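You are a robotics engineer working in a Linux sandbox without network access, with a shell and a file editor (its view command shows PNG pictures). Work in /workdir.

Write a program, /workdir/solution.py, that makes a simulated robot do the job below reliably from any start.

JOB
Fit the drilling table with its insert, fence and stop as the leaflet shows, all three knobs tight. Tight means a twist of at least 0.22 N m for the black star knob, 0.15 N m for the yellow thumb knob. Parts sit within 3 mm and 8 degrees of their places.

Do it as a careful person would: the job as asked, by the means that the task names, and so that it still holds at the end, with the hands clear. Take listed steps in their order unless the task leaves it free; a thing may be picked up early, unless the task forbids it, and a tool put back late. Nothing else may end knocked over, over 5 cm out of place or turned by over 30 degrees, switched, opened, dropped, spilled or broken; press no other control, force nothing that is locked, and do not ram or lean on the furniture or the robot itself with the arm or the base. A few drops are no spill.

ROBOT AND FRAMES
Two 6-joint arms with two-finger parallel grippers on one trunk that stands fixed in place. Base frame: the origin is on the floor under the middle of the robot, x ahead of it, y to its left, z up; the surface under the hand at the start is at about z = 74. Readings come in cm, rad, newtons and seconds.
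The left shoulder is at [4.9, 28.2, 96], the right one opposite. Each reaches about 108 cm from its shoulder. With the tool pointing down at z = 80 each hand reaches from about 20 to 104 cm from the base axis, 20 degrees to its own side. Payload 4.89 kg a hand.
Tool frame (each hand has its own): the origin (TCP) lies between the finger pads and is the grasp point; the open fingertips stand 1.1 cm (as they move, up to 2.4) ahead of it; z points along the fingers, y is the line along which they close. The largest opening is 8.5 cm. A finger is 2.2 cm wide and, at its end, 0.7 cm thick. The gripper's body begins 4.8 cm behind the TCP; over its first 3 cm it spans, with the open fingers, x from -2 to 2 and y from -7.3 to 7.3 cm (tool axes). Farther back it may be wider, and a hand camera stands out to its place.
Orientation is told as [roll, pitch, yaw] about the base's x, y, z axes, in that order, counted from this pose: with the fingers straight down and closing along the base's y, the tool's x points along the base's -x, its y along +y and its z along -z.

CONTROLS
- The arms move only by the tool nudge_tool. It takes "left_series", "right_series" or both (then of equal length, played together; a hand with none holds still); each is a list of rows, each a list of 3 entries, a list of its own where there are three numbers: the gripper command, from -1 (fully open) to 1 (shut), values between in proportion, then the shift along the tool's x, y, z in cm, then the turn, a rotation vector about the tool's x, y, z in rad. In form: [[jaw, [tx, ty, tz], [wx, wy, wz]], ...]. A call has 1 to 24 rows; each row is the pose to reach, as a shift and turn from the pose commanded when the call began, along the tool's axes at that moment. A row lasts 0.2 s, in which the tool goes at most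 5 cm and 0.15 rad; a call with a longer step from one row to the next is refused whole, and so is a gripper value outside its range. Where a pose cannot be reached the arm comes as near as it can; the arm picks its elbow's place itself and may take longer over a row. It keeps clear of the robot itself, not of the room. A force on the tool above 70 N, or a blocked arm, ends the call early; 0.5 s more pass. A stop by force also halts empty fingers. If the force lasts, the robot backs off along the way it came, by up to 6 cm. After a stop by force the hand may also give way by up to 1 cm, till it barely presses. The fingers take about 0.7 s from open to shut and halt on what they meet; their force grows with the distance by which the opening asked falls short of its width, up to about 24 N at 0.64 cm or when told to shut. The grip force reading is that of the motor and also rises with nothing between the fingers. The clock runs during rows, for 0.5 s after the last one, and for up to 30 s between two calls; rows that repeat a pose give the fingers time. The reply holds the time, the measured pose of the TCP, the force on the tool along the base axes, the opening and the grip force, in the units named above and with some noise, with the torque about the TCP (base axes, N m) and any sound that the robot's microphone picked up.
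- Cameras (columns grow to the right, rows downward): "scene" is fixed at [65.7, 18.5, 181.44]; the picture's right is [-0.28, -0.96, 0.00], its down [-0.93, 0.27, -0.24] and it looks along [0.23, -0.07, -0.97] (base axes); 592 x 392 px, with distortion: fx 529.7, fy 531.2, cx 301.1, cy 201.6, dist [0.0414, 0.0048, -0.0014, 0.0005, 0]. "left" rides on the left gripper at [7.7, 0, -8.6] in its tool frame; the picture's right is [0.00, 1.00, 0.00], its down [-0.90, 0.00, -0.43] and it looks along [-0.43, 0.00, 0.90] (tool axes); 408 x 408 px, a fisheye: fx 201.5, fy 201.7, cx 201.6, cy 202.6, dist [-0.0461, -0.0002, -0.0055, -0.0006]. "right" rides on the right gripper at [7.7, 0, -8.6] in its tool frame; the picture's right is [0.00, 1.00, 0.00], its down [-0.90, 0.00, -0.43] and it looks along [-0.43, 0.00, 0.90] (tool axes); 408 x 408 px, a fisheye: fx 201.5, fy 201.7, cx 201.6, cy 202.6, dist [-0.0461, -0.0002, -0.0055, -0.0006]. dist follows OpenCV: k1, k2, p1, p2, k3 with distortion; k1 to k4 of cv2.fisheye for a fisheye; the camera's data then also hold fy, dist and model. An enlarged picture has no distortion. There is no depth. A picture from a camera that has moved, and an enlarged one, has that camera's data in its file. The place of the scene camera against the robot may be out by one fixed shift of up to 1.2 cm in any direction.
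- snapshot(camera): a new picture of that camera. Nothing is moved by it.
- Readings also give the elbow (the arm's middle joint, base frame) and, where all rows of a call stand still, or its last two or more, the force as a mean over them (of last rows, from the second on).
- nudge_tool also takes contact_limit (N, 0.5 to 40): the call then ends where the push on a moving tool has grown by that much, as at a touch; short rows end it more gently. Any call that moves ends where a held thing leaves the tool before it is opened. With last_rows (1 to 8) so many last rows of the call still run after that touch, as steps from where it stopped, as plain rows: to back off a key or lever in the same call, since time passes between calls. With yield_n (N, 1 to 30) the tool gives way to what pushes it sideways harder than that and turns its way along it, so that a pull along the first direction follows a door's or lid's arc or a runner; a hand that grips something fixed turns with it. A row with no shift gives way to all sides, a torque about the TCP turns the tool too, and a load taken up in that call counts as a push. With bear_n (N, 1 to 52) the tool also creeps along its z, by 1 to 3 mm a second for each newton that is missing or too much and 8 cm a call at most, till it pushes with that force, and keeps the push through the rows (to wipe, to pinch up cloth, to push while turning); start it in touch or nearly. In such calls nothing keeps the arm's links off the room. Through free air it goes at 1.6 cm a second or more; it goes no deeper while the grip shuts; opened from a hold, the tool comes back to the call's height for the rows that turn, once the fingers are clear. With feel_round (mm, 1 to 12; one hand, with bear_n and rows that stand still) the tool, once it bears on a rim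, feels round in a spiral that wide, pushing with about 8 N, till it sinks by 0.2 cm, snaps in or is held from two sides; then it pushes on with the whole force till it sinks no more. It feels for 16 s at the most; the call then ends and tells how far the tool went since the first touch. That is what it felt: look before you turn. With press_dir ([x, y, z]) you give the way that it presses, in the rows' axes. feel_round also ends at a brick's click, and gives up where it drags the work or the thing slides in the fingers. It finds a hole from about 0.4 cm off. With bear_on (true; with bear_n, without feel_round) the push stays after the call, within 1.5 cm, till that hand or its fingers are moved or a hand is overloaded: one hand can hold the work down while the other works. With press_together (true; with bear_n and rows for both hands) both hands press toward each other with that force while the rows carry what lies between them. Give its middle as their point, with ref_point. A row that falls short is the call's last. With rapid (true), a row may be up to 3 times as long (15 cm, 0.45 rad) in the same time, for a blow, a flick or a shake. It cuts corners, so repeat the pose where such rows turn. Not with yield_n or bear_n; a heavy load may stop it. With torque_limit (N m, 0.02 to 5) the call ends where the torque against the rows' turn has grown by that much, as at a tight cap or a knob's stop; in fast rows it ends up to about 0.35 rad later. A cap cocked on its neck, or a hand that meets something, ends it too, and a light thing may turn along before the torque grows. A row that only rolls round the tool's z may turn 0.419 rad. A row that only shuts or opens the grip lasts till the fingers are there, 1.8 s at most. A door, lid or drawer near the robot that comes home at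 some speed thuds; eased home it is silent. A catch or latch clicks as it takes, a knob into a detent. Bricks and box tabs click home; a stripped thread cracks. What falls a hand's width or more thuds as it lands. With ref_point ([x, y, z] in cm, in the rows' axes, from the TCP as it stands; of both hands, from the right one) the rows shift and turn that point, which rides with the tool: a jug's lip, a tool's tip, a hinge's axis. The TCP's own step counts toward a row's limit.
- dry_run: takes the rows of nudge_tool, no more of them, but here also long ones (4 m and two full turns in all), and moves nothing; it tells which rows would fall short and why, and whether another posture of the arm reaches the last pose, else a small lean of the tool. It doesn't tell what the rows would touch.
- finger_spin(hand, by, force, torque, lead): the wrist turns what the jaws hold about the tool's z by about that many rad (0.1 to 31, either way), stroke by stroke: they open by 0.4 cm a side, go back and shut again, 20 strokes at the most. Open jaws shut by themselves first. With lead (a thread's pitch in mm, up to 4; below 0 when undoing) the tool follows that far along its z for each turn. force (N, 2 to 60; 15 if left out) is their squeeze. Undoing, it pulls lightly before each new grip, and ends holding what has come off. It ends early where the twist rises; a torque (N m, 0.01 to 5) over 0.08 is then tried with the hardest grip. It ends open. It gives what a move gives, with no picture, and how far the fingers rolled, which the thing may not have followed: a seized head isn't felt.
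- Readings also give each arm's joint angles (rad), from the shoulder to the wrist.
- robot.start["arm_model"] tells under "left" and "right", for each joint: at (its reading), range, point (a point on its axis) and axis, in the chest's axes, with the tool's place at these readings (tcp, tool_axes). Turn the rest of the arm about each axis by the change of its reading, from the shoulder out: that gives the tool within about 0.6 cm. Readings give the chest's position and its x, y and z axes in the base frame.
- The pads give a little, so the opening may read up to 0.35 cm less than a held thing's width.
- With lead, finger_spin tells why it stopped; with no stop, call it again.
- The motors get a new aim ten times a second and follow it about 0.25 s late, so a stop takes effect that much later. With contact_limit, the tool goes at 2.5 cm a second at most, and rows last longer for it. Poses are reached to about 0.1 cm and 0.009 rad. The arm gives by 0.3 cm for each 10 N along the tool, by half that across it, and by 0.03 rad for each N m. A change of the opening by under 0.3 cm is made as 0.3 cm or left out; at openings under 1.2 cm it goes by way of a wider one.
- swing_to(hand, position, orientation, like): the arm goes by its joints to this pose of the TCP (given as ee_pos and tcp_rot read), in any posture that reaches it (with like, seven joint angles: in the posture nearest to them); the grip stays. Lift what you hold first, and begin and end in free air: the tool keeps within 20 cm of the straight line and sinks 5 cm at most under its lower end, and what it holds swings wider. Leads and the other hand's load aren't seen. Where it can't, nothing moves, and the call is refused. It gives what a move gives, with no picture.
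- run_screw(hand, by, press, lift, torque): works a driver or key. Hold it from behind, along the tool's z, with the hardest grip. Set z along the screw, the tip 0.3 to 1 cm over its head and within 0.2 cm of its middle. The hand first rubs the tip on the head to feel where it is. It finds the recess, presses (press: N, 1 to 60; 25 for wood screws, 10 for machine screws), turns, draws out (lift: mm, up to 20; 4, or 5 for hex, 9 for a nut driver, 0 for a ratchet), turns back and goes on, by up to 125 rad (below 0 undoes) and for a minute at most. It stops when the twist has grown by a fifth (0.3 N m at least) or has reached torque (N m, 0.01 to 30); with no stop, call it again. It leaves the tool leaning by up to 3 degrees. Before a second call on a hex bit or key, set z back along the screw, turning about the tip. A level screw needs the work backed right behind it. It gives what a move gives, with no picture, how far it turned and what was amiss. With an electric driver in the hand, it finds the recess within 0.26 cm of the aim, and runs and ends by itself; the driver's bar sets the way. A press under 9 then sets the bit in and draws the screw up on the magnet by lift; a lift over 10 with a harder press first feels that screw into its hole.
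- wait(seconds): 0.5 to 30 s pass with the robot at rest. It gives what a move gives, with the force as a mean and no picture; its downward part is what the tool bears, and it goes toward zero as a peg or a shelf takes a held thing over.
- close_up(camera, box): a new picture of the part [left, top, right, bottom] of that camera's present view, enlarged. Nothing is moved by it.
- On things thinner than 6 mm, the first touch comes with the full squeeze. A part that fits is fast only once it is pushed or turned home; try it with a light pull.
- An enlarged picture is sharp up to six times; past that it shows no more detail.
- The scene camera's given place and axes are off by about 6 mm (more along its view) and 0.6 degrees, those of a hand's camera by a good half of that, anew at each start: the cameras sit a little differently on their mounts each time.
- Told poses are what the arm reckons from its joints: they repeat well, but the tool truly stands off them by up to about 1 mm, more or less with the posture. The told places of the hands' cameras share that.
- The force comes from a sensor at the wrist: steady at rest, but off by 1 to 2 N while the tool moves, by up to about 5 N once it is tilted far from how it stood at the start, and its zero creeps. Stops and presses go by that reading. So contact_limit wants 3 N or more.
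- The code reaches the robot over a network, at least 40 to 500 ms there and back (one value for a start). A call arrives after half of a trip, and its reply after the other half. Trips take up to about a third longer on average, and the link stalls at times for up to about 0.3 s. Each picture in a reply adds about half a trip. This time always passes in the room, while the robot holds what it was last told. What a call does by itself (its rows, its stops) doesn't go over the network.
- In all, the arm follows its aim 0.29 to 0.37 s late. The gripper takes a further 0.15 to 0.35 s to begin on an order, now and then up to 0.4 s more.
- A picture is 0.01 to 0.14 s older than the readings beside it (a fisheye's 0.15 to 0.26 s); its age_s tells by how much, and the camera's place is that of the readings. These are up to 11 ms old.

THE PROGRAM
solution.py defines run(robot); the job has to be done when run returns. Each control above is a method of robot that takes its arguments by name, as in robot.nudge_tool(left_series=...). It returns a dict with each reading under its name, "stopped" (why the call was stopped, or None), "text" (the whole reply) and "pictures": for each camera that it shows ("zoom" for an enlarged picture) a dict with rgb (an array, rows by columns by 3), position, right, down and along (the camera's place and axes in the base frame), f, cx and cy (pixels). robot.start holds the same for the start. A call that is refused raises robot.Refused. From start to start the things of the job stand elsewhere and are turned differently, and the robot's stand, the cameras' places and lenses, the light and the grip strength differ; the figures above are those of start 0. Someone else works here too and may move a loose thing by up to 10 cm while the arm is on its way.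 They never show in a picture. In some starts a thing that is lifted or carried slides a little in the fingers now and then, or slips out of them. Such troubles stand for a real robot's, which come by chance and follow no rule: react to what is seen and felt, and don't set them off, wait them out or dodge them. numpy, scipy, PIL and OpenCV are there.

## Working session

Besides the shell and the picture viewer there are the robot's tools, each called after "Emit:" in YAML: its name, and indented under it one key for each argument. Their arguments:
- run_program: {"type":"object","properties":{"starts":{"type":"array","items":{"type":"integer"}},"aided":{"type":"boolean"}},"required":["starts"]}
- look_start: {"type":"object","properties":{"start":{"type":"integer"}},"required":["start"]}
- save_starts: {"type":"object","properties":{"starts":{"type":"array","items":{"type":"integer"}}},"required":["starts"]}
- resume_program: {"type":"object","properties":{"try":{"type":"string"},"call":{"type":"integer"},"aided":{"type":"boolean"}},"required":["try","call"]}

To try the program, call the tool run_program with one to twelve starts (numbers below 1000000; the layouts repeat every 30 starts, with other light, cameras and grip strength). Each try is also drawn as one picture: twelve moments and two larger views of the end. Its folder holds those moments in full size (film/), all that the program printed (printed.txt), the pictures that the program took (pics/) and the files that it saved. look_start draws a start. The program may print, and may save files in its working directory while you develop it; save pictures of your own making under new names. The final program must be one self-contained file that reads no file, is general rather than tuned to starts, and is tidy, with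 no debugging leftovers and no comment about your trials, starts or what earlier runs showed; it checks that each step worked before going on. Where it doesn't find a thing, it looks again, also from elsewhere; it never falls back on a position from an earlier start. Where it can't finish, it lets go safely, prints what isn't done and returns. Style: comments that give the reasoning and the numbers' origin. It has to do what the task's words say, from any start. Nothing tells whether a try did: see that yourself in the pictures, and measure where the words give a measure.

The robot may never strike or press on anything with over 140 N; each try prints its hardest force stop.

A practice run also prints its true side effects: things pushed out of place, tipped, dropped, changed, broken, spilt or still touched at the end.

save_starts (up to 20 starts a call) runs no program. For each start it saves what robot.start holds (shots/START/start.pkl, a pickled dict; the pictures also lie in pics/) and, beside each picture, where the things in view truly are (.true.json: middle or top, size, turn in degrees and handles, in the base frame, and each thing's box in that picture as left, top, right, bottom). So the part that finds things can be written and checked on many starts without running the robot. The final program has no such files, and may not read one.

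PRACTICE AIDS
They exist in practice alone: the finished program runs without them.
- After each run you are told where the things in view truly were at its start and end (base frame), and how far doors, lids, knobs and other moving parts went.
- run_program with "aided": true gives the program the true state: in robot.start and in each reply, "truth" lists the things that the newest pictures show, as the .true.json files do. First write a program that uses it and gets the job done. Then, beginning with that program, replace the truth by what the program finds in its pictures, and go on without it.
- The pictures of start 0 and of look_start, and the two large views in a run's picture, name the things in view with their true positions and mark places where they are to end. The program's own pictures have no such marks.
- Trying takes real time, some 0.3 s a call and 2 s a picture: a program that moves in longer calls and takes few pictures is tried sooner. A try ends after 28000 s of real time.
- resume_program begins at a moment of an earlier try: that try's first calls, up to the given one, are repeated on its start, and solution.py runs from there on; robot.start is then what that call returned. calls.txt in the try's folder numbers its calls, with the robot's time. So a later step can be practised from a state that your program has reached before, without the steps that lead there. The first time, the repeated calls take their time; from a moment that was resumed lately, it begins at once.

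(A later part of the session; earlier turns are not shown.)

```bash
cd /workdir; echo ---8; grep -n "star" runs/023_start8/log.txt | head -24 | cut -c1-190; echo ---12; tail -22 runs/023_start12/log.txt | cut -c1-170; echo --- twist; for s in 4 10 14 15; do grep "twist\|spin\|HOME" runs/023_start$s/log.txt | grep -v STOP | awk '{ if ($1=="twist") printf "%s ", $2; else if ($1=="spin") printf "| "; else printf "\n%s", $0}'; echo; done
```

```text
---8
16:      find star knob [ 97.26 -21.25  74.9 ] yaw 0.407 tilt 0.000 worth 0.90
17:survey star knob [ 97.26 -21.25  74.9 ] yaw 0.407 tilt 0.000
18:      find star knob [ 90.64 -26.06  74.9 ] yaw -0.633 tilt 0.000 worth 0.94
19:survey star knob [ 90.64 -26.06  74.9 ] yaw -0.633 tilt 0.000
330:  measure star knob [ 96.05 -20.75  74.89] yaw 0.401 tilt 0.000 worth 0.35
333:  seek star knob []
335:  seek star knob [(0.19, [88.0, -36.0])]
337:  seek star knob [(0.64, [98.0, -22.0]), (0.12, [86.0, 46.0]), (0.23, [84.0, 49.0]), (0.41, [98.0, -21.0]), (0.19, [99.0, -23.0]), (0.16, [96.0, -22.0]), (0.67, [98.0, -23.0]), (0.31, [7
343:  make out star knob [76.57 18.14 81.56] yaw -0.024 tilt 2.006 [74.71 18.12 80.7 ] from [73.  19.  82.2] worth 0.33
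347:  make out star knob [82.79 51.98 86.04] yaw 1.202 tilt 2.318 [84.27 52.2  84.64] from [84.4 50.2 81.6] worth 0.11
349:  seek star knob [(0.27, [75.0, 23.0]), (0.25, [75.0, 19.0]), (0.24, [67.0, 24.0]), (0.21, [71.0, 24.0])]
354:  make out star knob [70.61 18.59 73.96] yaw 1.095 tilt 1.581 [70.61 20.64 73.94] from [76.7 23.6 74. ] worth 0.73
359:  make out star knob [71.12 18.92 75.06] yaw -2.096 tilt 1.413 [71.03 20.94 75.38] from [72.  21.8 74. ] worth 0.57
364:  make out star knob [81.35 23.66 78.2 ] yaw 1.611 tilt 1.863 [83.1  22.77 77.61] from [87.6 23.2 74. ] worth 0.04
366:  seek star knob [(0.42, [94.0, 26.0]), (0.36, [91.0, 26.0]), (0.34, [75.0, -1.0]), (0.32, [75.0, 15.0])]
373:  seek star knob [(0.49, [64.0, 23.0]), (0.4, [48.0, 8.0]), (0.39, [48.0, 13.0]), (0.37, [49.0, 6.0])]
378:  make out star knob [93.82 24.27 71.95] yaw -0.524 tilt 0.000 [93.82 24.27 74.  ] from [93.8 24.3 74. ] worth 0.00
382:  make out star knob [54.29  9.72 71.7 ] yaw 0.373 tilt 1.007 [56.02  9.77 72.8 ] from [53.9  9.4 74.9] worth 0.31
386:  make out star knob [57.2   8.09 73.46] yaw 0.384 tilt 1.849 [55.23  8.05 72.9 ] from [53.9  7.2 74.8] worth 0.46
388:  seek star knob [(0.39, [47.0, 31.0]), (0.31, [49.0, 35.0]), (0.28, [47.0, 35.0]), (0.25, [48.0, 31.0])]
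392:  make out star knob [46.34 34.17 87.65] yaw -1.901 tilt 1.901 [44.4  34.18 86.99] from [42.  33.6 80.8] worth 0.25
396:  make out star knob [42.3  41.36 79.45] yaw -1.978 tilt 1.302 [44.27 41.12 79.99] from [43.6 36.4 80.4] worth 0.24
399:  seek star knob [(0.26, [75.0, -1.0]), (0.22, [75.0, 1.0]), (0.18, [75.0, 3.0]), (0.12, [75.0, -3.0])]
402:  seek star knob [(0.51, [81.0, -53.0]), (0.43, [79.0, -53.0]), (0.28, [75.0, -54.0]), (0.28, [79.0, -56.0])]
---12
    right t=382.9 [ 89.49 -18.11  93.21] F [ 0.6 -0.3  0.3] gap 8.46  
  make out star knob [ 94.6  -20.57  76.88] yaw 2.821 tilt 1.563 [ 92.59 -20.99  76.89] from [ 91.7 -21.1  78. ] worth 0.88
  update star knob [ 94.6  -20.57  76.88] yaw -0.321 tilt 1.563 by [ 1.282 -4.993 -7.545]
    right t=390.5 [61.7   5.53 92.05] F [ 0.6 -0.5  0.2] gap 8.46  
  measure table [65.23  7.18 76.5 ] yaw -0.009 tilt 0.000 worth 0.88
    right t=393.6 [61.8   8.85 92.05] F [ 0.3 -0.1 -0.1] gap 8.46  
  measure table [65.21  7.17 76.5 ] yaw -0.010 tilt 0.000 worth 0.99
  measure table [65.22  7.17 76.5 ] yaw -0.009 tilt 0.000 matched 0.94
  update table [65.22  7.17 76.5 ] yaw -0.009 tilt 0.000 by [ 0.011 -0.019  0.   ]
  update fence [68.33  7.1  76.5 ] yaw -0.006 tilt 0.000 by [ 0.011 -0.02   0.   ]
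  update insert [61.22  7.21 75.1 ] yaw -0.009 tilt 0.000 by [ 0.011 -0.017  0.   ]
  update washer [71.8  17.13 78.  ] yaw 0.000 tilt 0.000 by [ 0.014 -0.021  0.   ]
  update washer [71.64 -2.94 78.  ] yaw -0.000 tilt 0.000 by [ 0.007 -0.021  0.   ]
    right t=397.1 [ 92.26 -21.15  85.52] F [0.5 0.3 0.3] gap 8.46  
    right t=398.6 [ 92.35 -21.12  84.83] F [0.4 0.3 0.2] gap 8.46  {'contact_limit': 7}
  measure star knob [ 94.63 -20.55  76.75] yaw -0.322 tilt 1.563 worth 0.90
    right t=401.8 [ 92.45 -20.86  84.73] F [0.3 0.2 0. ] gap 8.46  
  measure star knob [ 94.62 -20.56  76.81] yaw -0.321 tilt 1.563 worth 0.90
  aslant [ 94.62 -20.56  76.8 ] yaw -0.307 tilt 1.565 matched 0.88
  measure star knob [ 94.62 -20.56  76.8 ] yaw -0.307 tilt 1.565 matched 0.88
  update star knob [ 94.62 -20.56  76.8 ] yaw -0.307 tilt 1.565 by [ 0.021  0.004 -0.071]
PLACE star knob [ 23.16 -37.46  -1.5 ] tilt 1.565 askew 0.000
--- twist
| | | 0.20 0.11 0.38 | | | 0.18 0.17 0.32 | | | 0.21 
HOME [-20.07   0.16  -0.  ] yaw -0.012 tilt 0.000
HOME [ 0.07 -0.01  0.  ] yaw -0.006 tilt 0.000
| | | 0.22 0.59 | | | 0.28 0.38 | | | 0.23 
HOME [-8.57 -0.07  0.  ] yaw 0.000 tilt 0.000
HOME [-0.14 -0.05  0.  ] yaw 0.000 tilt 0.000
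| | | 0.29 0.43 | | | 0.21 0.06 0.43 | | | 0.14 0.22 0.12 0.30 
HOME [ 0.09 -0.15  0.  ] yaw -0.006 tilt 0.000
| | | 0.16 0.16 0.40 | | | 0.28 0.23 0.27 0.45 | | | 0.23 
HOME [ 0.16 -0.07  0.  ] yaw -0.004 tilt 0.000
```

```bash
cd /workdir; grep -v "^    \|update\|^grey\|pregrasp\|twist\|survey\|hold\|aslant\|down to" runs/023_start4/log.txt | grep -v "measure.*worth \(0.[89]\|1\)\|measure.*matched \(0.[89]\|1\)" | cut -c1-150 | head -120
```

```text
   TRUTH #18 fence board [89.2, 38.7, 74.4] -98.0 0
   TRUTH #18 drilling table leaflet [119.7, 4.8, 87.3] -96.0 0
calib left [88.17  7.26 76.5 ] yaw 0.015 tilt 0.000 0.999096657633243 [-0.08 -0.12  0.34] [-0.0009 -0.0089  0.0011]
   TRUTH #41 drilling table [67.0, 6.9, 76.7] -89.0 0
   TRUTH #42 drilling table [65.2, 6.9, 76.7] -89.0 0
calib right [64.9   6.95 76.5 ] yaw 0.014 tilt 0.000 1.0 [-0.04  0.01 -0.18] [-0.0016 -0.0046 -0.0021]
   TRUTH #75 orange t-shirt [122.4, 51.0, 77.5] None 0
PLACE insert [24.04 25.21 -0.21] tilt 0.000 askew 0.000
pick insert yaw 0.00 0.0
   TRUTH #90 drilling insert [84.8, 32.3, 77.1] -98.0 0
   TRUTH #92 drilling insert [61.1, 6.7, 81.7] -89.0 0
   TRUTH #93 drilling insert [61.1, 6.7, 78.7] -89.0 0
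  base matched 0.94 [-0.03 -0.01 -0.  ] 0.000
   TRUTH #96 drilling insert [61.0, 6.8, 77.6] -89.0 0
   TRUTH #97 drilling insert [61.0, 6.8, 76.6] -89.0 0
  lowered insert 0 left 0.77 [ 0.056 -0.01 ]
   TRUTH #98 drilling insert [61.0, 6.8, 75.8] -89.0 0
  insert proud -0.03
  insert proud -0.03
PLACE fence [23.45 31.34 -1.66] tilt 0.000 askew 0.147
pick fence yaw 1.57 0.0
   TRUTH #136 drilling fence [93.5, 38.1, 79.6] -98.0 0
   TRUTH #138 drilling fence [70.4, 6.9, 84.8] -89.0 0
   TRUTH #139 drilling fence [70.4, 6.9, 84.3] -89.0 0
  base matched 0.98 [-0.01  0.02  0.  ] -0.000
   TRUTH #142 drilling fence [70.4, 6.9, 83.2] -89.0 0
   TRUTH #146 drilling fence [70.4, 6.9, 80.0] -89.0 0
   TRUTH #147 drilling fence [70.4, 6.9, 79.7] -89.0 0
  lowered fence 0 left -0.05 [ 0.016 -0.016]
PLACE fence [ 0.19 -0.04 -0.06] tilt 0.023 askew 0.001
PLACE washer [ 18.58 -30.11  -2.25] tilt 0.000 askew 0.000
pick washer yaw 0.00 0.0
   TRUTH #185 fence washer [90.3, -12.9, 77.3] -93.0 1
   TRUTH #187 fence washer [71.4, 17.0, 82.8] -93.0 1
   TRUTH #188 fence washer [71.4, 17.0, 81.1] -93.0 1
  base matched 0.86 [ 0.02 -0.01  0.  ] 0.001
   TRUTH #191 fence washer [71.4, 16.9, 80.0] -93.0 1
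   TRUTH #194 fence washer [71.4, 17.0, 78.5] -93.0 0
  lowered washer 0 left 0.43 [0.027 0.027]
   TRUTH #195 fence washer [71.4, 16.9, 78.1] -94.0 0
PLACE washer [0.03 0.02 0.08] tilt 0.000 askew 0.000
PLACE washer [ 25.58 -10.55  -2.27] tilt 0.000 askew 0.000
pick washer yaw 0.00 0.2
   TRUTH #248 fence washer [97.3, -13.2, 77.3] -93.0 1
   TRUTH #250 fence washer [71.6, -3.0, 83.0] -110.0 1
   TRUTH #251 fence washer [71.6, -3.0, 81.0] -110.0 1
  base matched 0.87 [-0.01  0.01  0.  ] 0.001
   TRUTH #254 fence washer [71.6, -3.0, 80.0] -110.0 1
   TRUTH #258 fence washer [71.6, -3.1, 78.8] -110.0 1
  lowered washer 0 left 0.67 [ 0.005 -0.018]
   TRUTH #259 fence washer [71.6, -3.0, 78.1] -105.0 0
PLACE washer [0.01 0.04 0.03] tilt 0.000 askew 0.000
PLACE star knob [ 18.73 -43.66  -3.38] tilt 0.000 askew 0.000
pick star knob yaw 0.00 0.0
   TRUTH #288 black star knob [90.6, -26.5, 78.4] -93.0 0
   TRUTH #290 black star knob [71.4, 17.0, 86.5] -120.0 0
   TRUTH #291 black star knob [71.4, 16.9, 83.1] -120.0 0
  base matched 0.87 [ 0.04 -0.04  0.  ] 0.001
   TRUTH #294 black star knob [71.4, 16.9, 81.6] -120.0 0
   TRUTH #296 black star knob [71.4, 17.0, 81.1] -120.0 0
  lowered star knob 0 left 0.43 [0.025 0.013]
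  lowered star knob 1 left 0.43 [0.025 0.013]
   STOP #298 nudge_tool stopped in row 4 (right hand): it sank and bears again, or is held from two sides; the commanded pose is now the measured one
  lowered star knob 2 left 0.43 [0.025 0.013]
   TRUTH #299 drilling insert [61.2, 7.0, 75.8] -89.0 0
   TRUTH #299 fence washer [71.5, 17.2, 78.1] -93.0 0
   TRUTH #299 fence washer [71.8, -2.7, 78.1] -105.0 0
   TRUTH #299 black star knob [71.4, 17.0, 82.6] -120.0 1
  base matched 0.88 [0.17 0.26 0.  ] 0.002
   TRUTH #302 black star knob [71.5, 17.2, 82.0] -120.0 0
  lowered star knob 0 left 0.02 [ 0.01  -0.007]
PLACE star knob [ 0.05 -0.    0.75] tilt 0.000 askew 0.000
   TRUTH #326 black star knob [71.5, 17.2, 80.7] -59.0 0
  spin t=479 [71.39 17.33 83.86] 17.802 7 None
   TRUTH #327 black star knob [71.5, 17.2, 80.4] 121.0 0
  spin t=547 [71.39 17.32 83.65] 15.708 6 None
   TRUTH #334 drilling fence [70.6, 7.1, 79.7] -89.0 0
PLACE star knob [ 0.04  0.02 -0.01] tilt 0.000 askew 0.000
PLACE star knob [ 24.91 -18.77  -3.42] tilt 0.000 askew 0.000
pick star knob yaw 1.05 0.1
   TRUTH #368 black star knob [96.9, -21.2, 78.4] -93.0 0
   TRUTH #370 black star knob [78.1, -7.6, 76.0] -113.0 0
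   STOP #370 nudge_tool stopped in row 10 (right hand): the held thing left the tool; the commanded pose is now the measured one
  seek star knob [(0.54, [68.0, -8.0]), (0.46, [66.0, -8.0]), (0.44, [71.0, -8.0]), (0.42, [76.0, -10.0])]
  make out star knob [68.63 -9.57 75.25] yaw -2.661 tilt 1.451 [68.92 -7.55 75.5 ] from [60.6 -9.9 84. ] worth 0.25
  make out star knob [57.27 -9.7  75.68] yaw -2.825 tilt 1.496 [57.72 -7.7  75.84] from [58.4 -7.1 74. ] worth 0.14
  make out star knob [69.36 -8.97 74.56] yaw 0.904 tilt 1.526 [69.09 -6.94 74.65] from [64.7 -8.1 75.2] worth 0.30
  seek star knob [(0.48, [70.0, -8.0]), (0.46, [84.0, -20.0]), (0.44, [89.0, -13.0]), (0.41, [51.0, -13.0])]
  make out star knob [ 88.31 -27.09  73.95] yaw -3.100 tilt 1.848 [ 86.34 -26.95  73.39] from [ 83.3 -26.1  80.2] worth 0.24
  make out star knob [ 89.02 -14.    75.6 ] yaw 0.868 tilt 2.211 [ 90.63 -13.68  74.38] from [ 90.3 -12.8  76.6] worth 0.36
  make out star knob [ 53.78 -20.31  75.57] yaw -1.897 tilt 1.900 [ 51.84 -20.32  74.91] from [ 52.  -13.3  75.1] worth 0.42
  seek star knob [(0.64, [77.0, -9.0]), (0.55, [48.0, 57.0]), (0.26, [75.0, -8.0]), (0.24, [70.0, 16.0]), (0.13, [87.0, 43.0]), (0.11, [84.0, 43.0]), 
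  make out star knob [72.59 -7.13 74.36] yaw -1.509 tilt 1.169 [74.47 -7.   75.16] from [70.2 -8.  78.4] worth 0.22
  make out star knob [104.58 -11.85  72.15] yaw 0.401 tilt 0.662 [105.84 -11.98  73.77] from [101.9 -14.1  76.1] worth 0.46
  make out star knob [52.53 60.77 77.96] yaw 1.863 tilt 2.012 [50.68 60.78 77.09] from [55.2 58.4 74. ] worth 0.27
  seek star knob [(0.55, [82.0, 44.0]), (0.52, [104.0, 13.0]), (0.51, [94.0, 53.0]), (0.48, [89.0, 51.0])]
  make out star knob [106.37  15.05  82.42] yaw -0.581 tilt 2.526 [105.19  15.18  80.74] from [98.8 16.4 81.8] worth 0.41
  make out star knob [86.29 43.69 71.22] yaw 2.751 tilt 1.888 [84.44 44.29 70.58] from [82.6 44.9 75.4] worth 0.19
  make out star knob [86.93 50.25 83.74] yaw -2.399 tilt 1.561 [87.2  52.28 83.76] from [92.6 49.6 74. ] worth 0.23
  seek star knob [(0.6, [105.0, 12.0]), (0.43, [79.0, -5.0]), (0.43, [75.0, 18.0]), (0.43, [78.0, -9.0])]
  make out star knob [84.88 -3.78 78.34] yaw 2.011 tilt 2.249 [86.42 -4.23 77.06] from [87.7 -2.9 74. ] worth 0.09
  make out star knob [72.58 18.84 89.67] yaw -3.074 tilt 2.201 [73.96 19.75 88.46] from [75.4 21.9 81.7] worth 0.24
  seek star knob [(0.54, [81.0, 45.0]), (0.46, [64.0, 22.0]), (0.45, [47.0, 7.0]), (0.43, [46.0, 10.0])]
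  make out star knob [68.86 17.5  75.29] yaw 1.281 tilt 1.832 [68.25 19.39 74.77] from [68.9 21.7 74.7] worth 0.55
  make out star knob [52.39  6.43 78.65] yaw 0.211 tilt 1.317 [51.92  8.36 79.17] from [52.7  7.  77.3] worth 0.25
  make out star knob [52.38 10.   78.62] yaw 0.833 tilt 1.653 [52.23 12.04 78.45] from [51.7 10.3 78.5] worth 0.28
  seek star knob [(0.42, [54.0, 16.0]), (0.38, [54.0, 19.0]), (0.33, [80.0, 44.0]), (0.3, [46.0, 34.0])]
  make out star knob [55.77 16.12 82.97] yaw -2.077 tilt 2.042 [53.94 16.1  82.04] from [52.4 18.4 81.6] worth 0.30
  make out star knob [56.99 17.4  74.36] yaw -0.018 tilt 1.904 [55.06 17.37 73.69] from [55.4 18.4 74. ] worth 0.38
  make out star knob [53.18 38.73 62.75] yaw -2.043 tilt 1.889 [51.23 38.71 62.11] from [47.4 38.8 74. ] worth 0.41
  seek star knob [(0.56, [103.0, -8.0]), (0.52, [79.0, -8.0]), (0.51, [103.0, -12.0]), (0.43, [77.0, -7.0])]
  make out star knob [77.95 -7.44 74.04] yaw 0.122 tilt 0.013 [77.97 -7.44 76.09] from [76.6 -5.9 75.1] worth 0.92
PLACE star knob [ 6.21 -4.81 -4.25] tilt 0.013 askew 0.000
pick star knob yaw 1.05 0.0
   TRUTH #649 black star knob [78.1, -7.4, 77.5] -113.0 0
   TRUTH #651 black star knob [71.8, -2.8, 84.3] -120.0 1
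   TRUTH #652 black star knob [71.8, -2.8, 83.0] -120.0 1
  base matched 0.88 [-0.05  0.    0.  ] 0.001
   TRUTH #655 black star knob [71.8, -2.8, 81.9] -120.0 1
   TRUTH #656 black star knob [71.8, -2.8, 81.1] -120.0 0
```

```bash
cd /workdir && ls && wc -l src/*.py dev/* 2>/dev/null; cat dev/build.sh; cat dev/log.py
```

```text
__pycache__
dev
old
pics
runs
shots
solution.py
src
start0
    70 src/a_base.py
   193 src/b_shapes.py
   331 src/c_vision.py
   166 src/d_hand.py
    59 src/e_grips.py
   607 src/f_job.py
     1 dev/build.sh
    13 dev/dist.py
    23 dev/e1.py
    32 dev/e2.py
    31 dev/e3.py
    17 dev/e4.py
    27 dev/e5.py
    23 dev/e6.py
    14 dev/e7.py
   119 dev/geo.py
    33 dev/geo2.py
    30 dev/geo3.py
    62 dev/lib0.py
    22 dev/load.py
    24 dev/log.py
    12 dev/mont.py
     1 dev/show.sh
    25 dev/t1.py
    18 dev/t2.py
    17 dev/t3.py
     9 dev/t4.py
    12 dev/t5.py
    18 dev/tab.pkl
   101 dev/x1.py
    24 dev/x2.py
  2134 total
cd /workdir && cat src/[a-z]_*.py dev/log.py > solution.py && python3 -m py_compile solution.py && wc -l solution.py


def log(*a):
    with open('log.txt', 'a') as f: print(*a, file=f)
def fmt(T): return '%s yaw %.3f tilt %.3f'%(np.round(T[:3,3],2),yaw_of(T),tilt_of(T))


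class Watch:
    """dev only: reports changes in the truth"""
    def __init__(s, robot):
        s.robot, s.start, s.known, s.n = robot, robot.start, [], 0
        s.see(robot.start)
    def see(s, r):
        for t in [t for t in r.get('truth') or [] if 'centre' in t]:
            key=(t['name'],np.array(t['centre']),t.get('tilt',0))
            if not any(k[0]==key[0] and norm(k[1]-key[1])<0.25 and abs(k[2]-key[2])<2 for k in s.known):
                s.known.append(key)
                if s.n: log('   TRUTH #%d'%s.n,t['name'],t['centre'],t.get('yaw'),t.get('tilt',0))
    def __getattr__(s, name):
        def call(**k):
            r=getattr(s.robot,name)(**k); s.n+=1; s.see(r)
            if r.get('stopped') and 'as much as was asked' not in r['stopped']: log('   STOP #%d'%s.n,name,r['stopped'])
            return r
        return call
```

```bash
cd /workdir && cat src/a_base.py src/b_shapes.py
```

```text
"""Fit the drilling table as its leaflet shows.

Order of the leaflet: insert, fence, two washers, two star knobs, stop, thumb knob.

An upright hand cannot reach the table's studs where the table stands, so the table is drawn
nearer first and slid back at the end. Every thing is found by fitting a model of its edges to
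enlarged pictures: roughly with the scene camera, then finely with the camera of the hand that
handles it, and once more in the fingers just before it is fitted.

Lengths are in cm, angles in rad, poses are 4 x 4 matrices in the base frame.
"""
from collections import namedtuple
from functools import lru_cache
from itertools import chain

import cv2
import numpy as np
from scipy.linalg import block_diag
from scipy.spatial.transform import Rotation


# ------------------------------------------------------------------------------------ poses

def pose(position=(0, 0, 0), rotation=None):
    T = np.eye(4)
    T[:3, 3] = position
    if rotation is not None:
        T[:3, :3] = rotation
    return T


def turn(vector):
    return Rotation.from_rotvec(vector).as_matrix()


def rotvec(rotation):
    return Rotation.from_matrix(rotation).as_rotvec()


def flat(x, y, z, yaw=0.0):
    """The pose of an upright thing."""
    return pose((x, y, z), turn((0, 0, yaw)))


def apply(T, points):
    return np.asarray(points, float) @ T[:3, :3].T + T[:3, 3]


def shifted(T, by):
    return pose(T[:3, 3] + by, T[:3, :3])


def yaw_of(T):
    return np.arctan2(T[1, 0] - T[0, 1], T[0, 0] + T[1, 1])


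def tilt_of(T):
    return np.arccos(np.clip(T[2, 2], -1, 1))


def wrap(angle, period=2 * np.pi):
    return (angle + period / 2) % period - period / 2


def unit(v):
    return v / np.maximum(np.linalg.norm(v, axis=-1, keepdims=True), 1e-9)


inverse, norm = np.linalg.inv, np.linalg.norm
UP = np.array([0.0, 0.0, 1.0])


# ----------------------------------------------------------------------------------- models
# All sizes were measured by fitting these same models to close pictures from many sides. A
# thing's x points away from the robot and its y to the left when it stands as in the leaflet.

BENCH_Z = 74.0
TABLE_THICKNESS, BOARD_THICKNESS, RISER_HEIGHT = 2.5, 0.9, 0.8
TABLE_HALF_DEPTH, TABLE_HALF_WIDTH = 9.5, 13.5
POCKET_X, POCKET_HALF, NOTCH_HALF_WIDTH, NOTCH_END = -4.0, 2.56, 1.21, 4.11
STUD_X, STUD_Y, STUD_HEIGHT = 6.5, 10.0, 3.0
INSERT_HEIGHT = 1.4
FENCE_HEIGHT, FOOT_HEIGHT, HOLE_X = 4.2, 1.5, 3.4
PIN_Y, PIN_HEIGHT = 3.5, 6.4                  # the fence's own stud, called the pin here
STOP_HEIGHT, TAB_UNDERSIDE = 5.2, 4.0          # the tab rests on the wall, the block hangs free
WASHER_HEIGHT = 0.3


def line(a, b, step):
    """Points and directions along an edge, short of its rounded corners."""
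    a, b = np.array(a, float), np.array(b, float)
    n = int(np.clip(norm(b - a) / step, 3, 30))
    along = 0.06 + 0.88 * (np.arange(n) + 0.5) / n
    return a + along[:, None] * (b - a), np.tile(unit(b - a), (n, 1))


def outline(corners, z, step):
    return [line((*a, z), (*b, z), step) for a, b in zip(corners, corners[1:] + corners[:1])]


def ring(x, y, z, radius, n, lobe=0.0):
    """A circle, or with lobe the six-lobed rim of a knob (one lobe on the x axis)."""
    def at(a):
        r = radius + lobe * np.cos(6 * a)
        return np.c_[x + r * np.cos(a), y + r * np.sin(a), np.full(n, z)]
    a = np.arange(n) * 2 * np.pi / n
    return at(a), unit(at(a + 1e-3) - at(a - 1e-3))


def box_edges(low, high, step):
    corners = [(low[0], low[1]), (high[0], low[1]), (high[0], high[1]), (low[0], high[1])]
    return (outline(corners, low[2], step) + outline(corners, high[2], step)
            + [line((*c, low[2]), (*c, high[2]), step) for c in corners])


def behind_box(points, eye, low, high, margin=0.03):
    ray = eye - points
    ray = np.where(abs(ray) < 1e-9, 1e-9, ray)
    a, b = (np.add(low, margin) - points) / ray, (np.subtract(high, margin) - points) / ray
    enter, leave = np.minimum(a, b).max(1), np.maximum(a, b).min(1)
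    return (enter < leave) & (leave > 0) & (enter < 1)


def behind_post(points, eye, x, y, radius, z0, z1, margin=0.03):
    ray = eye - points
    ray = np.where(abs(ray) < 1e-9, 1e-9, ray)
    a, b = (z0 + margin - points[:, 2]) / ray[:, 2], (z1 - margin - points[:, 2]) / ray[:, 2]
    enter, leave = np.maximum(np.minimum(a, b), 0), np.minimum(np.maximum(a, b), 1)
    start, across = points[:, :2] - (x, y), ray[:, :2]
    nearest = np.clip(-(start * across).sum(1) / (across ** 2).sum(1), enter, leave)
    return (enter < leave) & (norm(start + nearest[:, None] * across, axis=1) < radius - margin)


def box_distance(points, low, high):
    beyond = np.maximum(low - points, points - high)
    return norm(np.maximum(beyond, 0), axis=1) + np.minimum(beyond.max(1), 0)


class Shape:
    """Edges to look for, and the solids (boxes, upright cylinders) that hide what is behind."""

    def __init__(self, name, edges, colour, boxes=(), posts=(), flanks=(), period=2 * np.pi):
        self.name, self.colour, self.period = name, colour, period
        self.boxes, self.posts, self.flanks = boxes, posts, flanks
        self.points = np.vstack([e[0] for e in edges])
        self.directions = np.vstack([e[1] for e in edges])
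        self.extremes = np.vstack([self.points] + [(x, y, top) for x, y, _, _, top in posts])
        low, high = self.points.min(0), self.points.max(0)
        self.middle, self.radius = (low + high) / 2, norm(high - low) / 2
        # Points inside the solids: in a picture they must have the thing's colour.
        share = np.random.default_rng(0).uniform(0.12, 0.88, (40, 3))
        circle = np.c_[np.cos(np.arange(24) * 2.4), np.sin(np.arange(24) * 2.4)]
        self.core = np.vstack(
            [a + share * np.subtract(b, a) for a, b in boxes]
            + [np.c_[(x, y) + 0.7 * r * circle, z0 + share[:24, 2] * (z1 - z0)]
               for x, y, r, z0, z1 in posts if r > 0.5])

    def hides(self, points, eye, margin=0.03):
        hidden = np.zeros(len(points), bool)
        for box in self.boxes:
            hidden |= behind_box(points, eye, *box, margin)
        for post in self.posts:
            hidden |= behind_post(points, eye, *post, margin)
        return hidden

    def distance(self, points):
        """From points in the shape's frame to its solids; below zero inside."""
        gaps = [box_distance(points, *box) for box in self.boxes]
        for x, y, radius, z0, z1 in self.posts:
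            polar = np.c_[norm(points[:, :2] - (x, y), axis=1), points[:, 2]]
            gaps.append(box_distance(polar, (-radius, z0), (radius, z1)))
        return np.min(gaps, axis=0)

    def seen_from(self, eye):
        """Edge points and directions in view from eye, with the outlines of round flanks."""
        edges = [(self.points, self.directions)]
        for radius, z0, z1 in self.flanks:
            bearing = np.arctan2(eye[1], eye[0])
            grazing = np.arccos(min(1.0, radius / max(norm(eye[:2]), 1e-6)))
            for a in (bearing + grazing, bearing - grazing):
                foot = (radius * np.cos(a), radius * np.sin(a))
                edges.append(line((*foot, z0), (*foot, z1), 0.15))
        points, directions = (np.vstack([e[k] for e in edges]) for k in (0, 1))
        seen = ~self.hides(points, eye)
        return points[seen], directions[seen]


def make_table():
    p, n, e = POCKET_HALF, NOTCH_HALF_WIDTH, NOTCH_END
    half = [(-p, -p), (-p, -n), (-e, -n), (-e, n), (-p, n), (-p, p)]
    pocket = [(POCKET_X + s * x, s * y) for s in (1, -1) for x, y in half]
    d, w = TABLE_HALF_DEPTH, TABLE_HALF_WIDTH
    edges = (outline([(-d, -w), (d, -w), (d, w), (-d, w)], 0, 0.5)
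             + outline(pocket, 0, 0.35)
             + outline([(0.6, -12.5), (2.0, -12.5), (2.0, 12.5), (0.6, 12.5)], 0, 1.2))  # ruler
    return Shape('table', edges, 'pale', boxes=[((-d, -w, -TABLE_THICKNESS), (d, w, 0))],
                 posts=[(STUD_X, y, 0.4, 0, STUD_HEIGHT) for y in (STUD_Y, -STUD_Y)])


def make_fence():
    wall = (-0.88, -12.5, 0), (0.88, 12.5, FENCE_HEIGHT)
    foot = (0, -12.5, 0), (5.4, 12.5, FOOT_HEIGHT)
    edges = (box_edges(*wall, 0.4) + box_edges((0.88, -12.5, 0), foot[1], 0.5)
             + [ring(HOLE_X, y, FOOT_HEIGHT, 0.46, 20) for y in (STUD_Y, -STUD_Y)])
    return Shape('fence', edges, 'wood', boxes=[wall, foot],
                 posts=[(0, PIN_Y, 0.3, FENCE_HEIGHT, PIN_HEIGHT)])


def make_stop():
    """Its origin is on the axis of its hole, level with the underside of its block."""
    block = (-3.35, -1.69, 0), (-0.93, 1.69, STOP_HEIGHT)
    tab = (-1.5, -1.69, TAB_UNDERSIDE), (1.08, 1.69, STOP_HEIGHT)
    edges = (box_edges(*block, 0.3) + box_edges((-0.93, -1.69, TAB_UNDERSIDE), tab[1], 0.3)
             + [ring(0, 0, STOP_HEIGHT, 0.367, 28)])
    return Shape('stop', edges, 'red', boxes=[block, tab])


def make_knob(name, colour, radius, lobe, height, neck, hub, cap):
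    bevel = 0.05
    edges = [ring(0, 0, height - bevel, radius, 72, lobe), ring(0, 0, neck + bevel, radius, 72, lobe),
             ring(0, 0, 0, hub, 36), ring(0, 0, height, cap, 36)]
    knob = Shape(name, edges, colour, flanks=[(hub, 0, neck)], period=np.pi / 3,
                 posts=[(0, 0, hub, 0, neck), (0, 0, radius - lobe / 2, neck + bevel, height - bevel)])
    knob.height, knob.neck = height, neck
    return knob


INSERT_BOX = (-2.49, -2.49, 0), (2.49, 2.49, INSERT_HEIGHT - 0.03)
TABLE, FENCE, STOP = make_table(), make_fence(), make_stop()
INSERT = Shape('insert', box_edges(*INSERT_BOX, 0.25), 'brown', boxes=[INSERT_BOX], period=np.pi / 2)
WASHER = Shape('washer', [ring(0, 0, WASHER_HEIGHT, 1.2, 60), ring(0, 0, 0, 1.2, 30),
                          ring(0, 0, WASHER_HEIGHT, 0.44, 30)],
               'steel', posts=[(0, 0, 1.2, 0, WASHER_HEIGHT)], period=0)
STAR = make_knob('star knob', 'black', 1.91, 0.138, 4.1, 2.83, 0.85, 0.835)
THUMB = make_knob('thumb knob', 'yellow', 1.37, 0.11, 2.8, 1.61, 0.74, 0.56)
BOARD = Shape('board', outline([(-8, -14), (8, -14), (8, 14), (-8, 14)], 0, 0.5), 'blue',
              boxes=[((-8, -14, -BOARD_THICKNESS), (8, 14, 0))], period=np.pi)
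RISER_BOX = (-2, -0.4, -RISER_HEIGHT), (2, 0.4, 0)        # the rib that a washer comes on
RISER = Shape('riser', box_edges(*RISER_BOX, 0.5), 'pale', boxes=[RISER_BOX], period=np.pi)


def fingertip_reach(gap):
    """How far the fingertips stand ahead of the TCP: they swing on links 5.75 cm long, from
    1.1 cm when open to 2.4 cm when shut."""
    return np.sqrt(5.75 ** 2 - (gap / 2 - 0.56) ** 2) - 3.31


def gripper_boxes(gap):
    """The hand in its tool frame, as seen and as felt on the pocket's walls: on each side the tip,
    the pad's holder and the linkage; then the body, the wrist, and last the camera."""
    boxes, tip = [], fingertip_reach(gap)
    for half_width, thickness, front, back in ((1.1, 0.7, tip, tip - 0.6), (1.15, 1.4, tip - 0.6, tip - 3.9),
                                               (2.0, 3.1, tip - 3.9, -7.8)):
        for side in (1, -1):
            y = sorted((side * gap / 2, side * (gap / 2 + thickness)))
            boxes.append(((-half_width, y[0], back), (half_width, y[1], front)))
    return boxes + [((-2, -4, -7.8), (2, 4, -4.8)), ((-4.2, -4.5, -19), (4.2, 4.5, -7.5)),
                    ((-7, -7, -33), (7, 7, -19)), ((4, -3, -13), (10.5, 3, -7.2))]


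@lru_cache
def gripper_points(gap):
    return np.vstack([edge[0] for box in gripper_boxes(gap) for edge in box_edges(*box, 0.7)])
```

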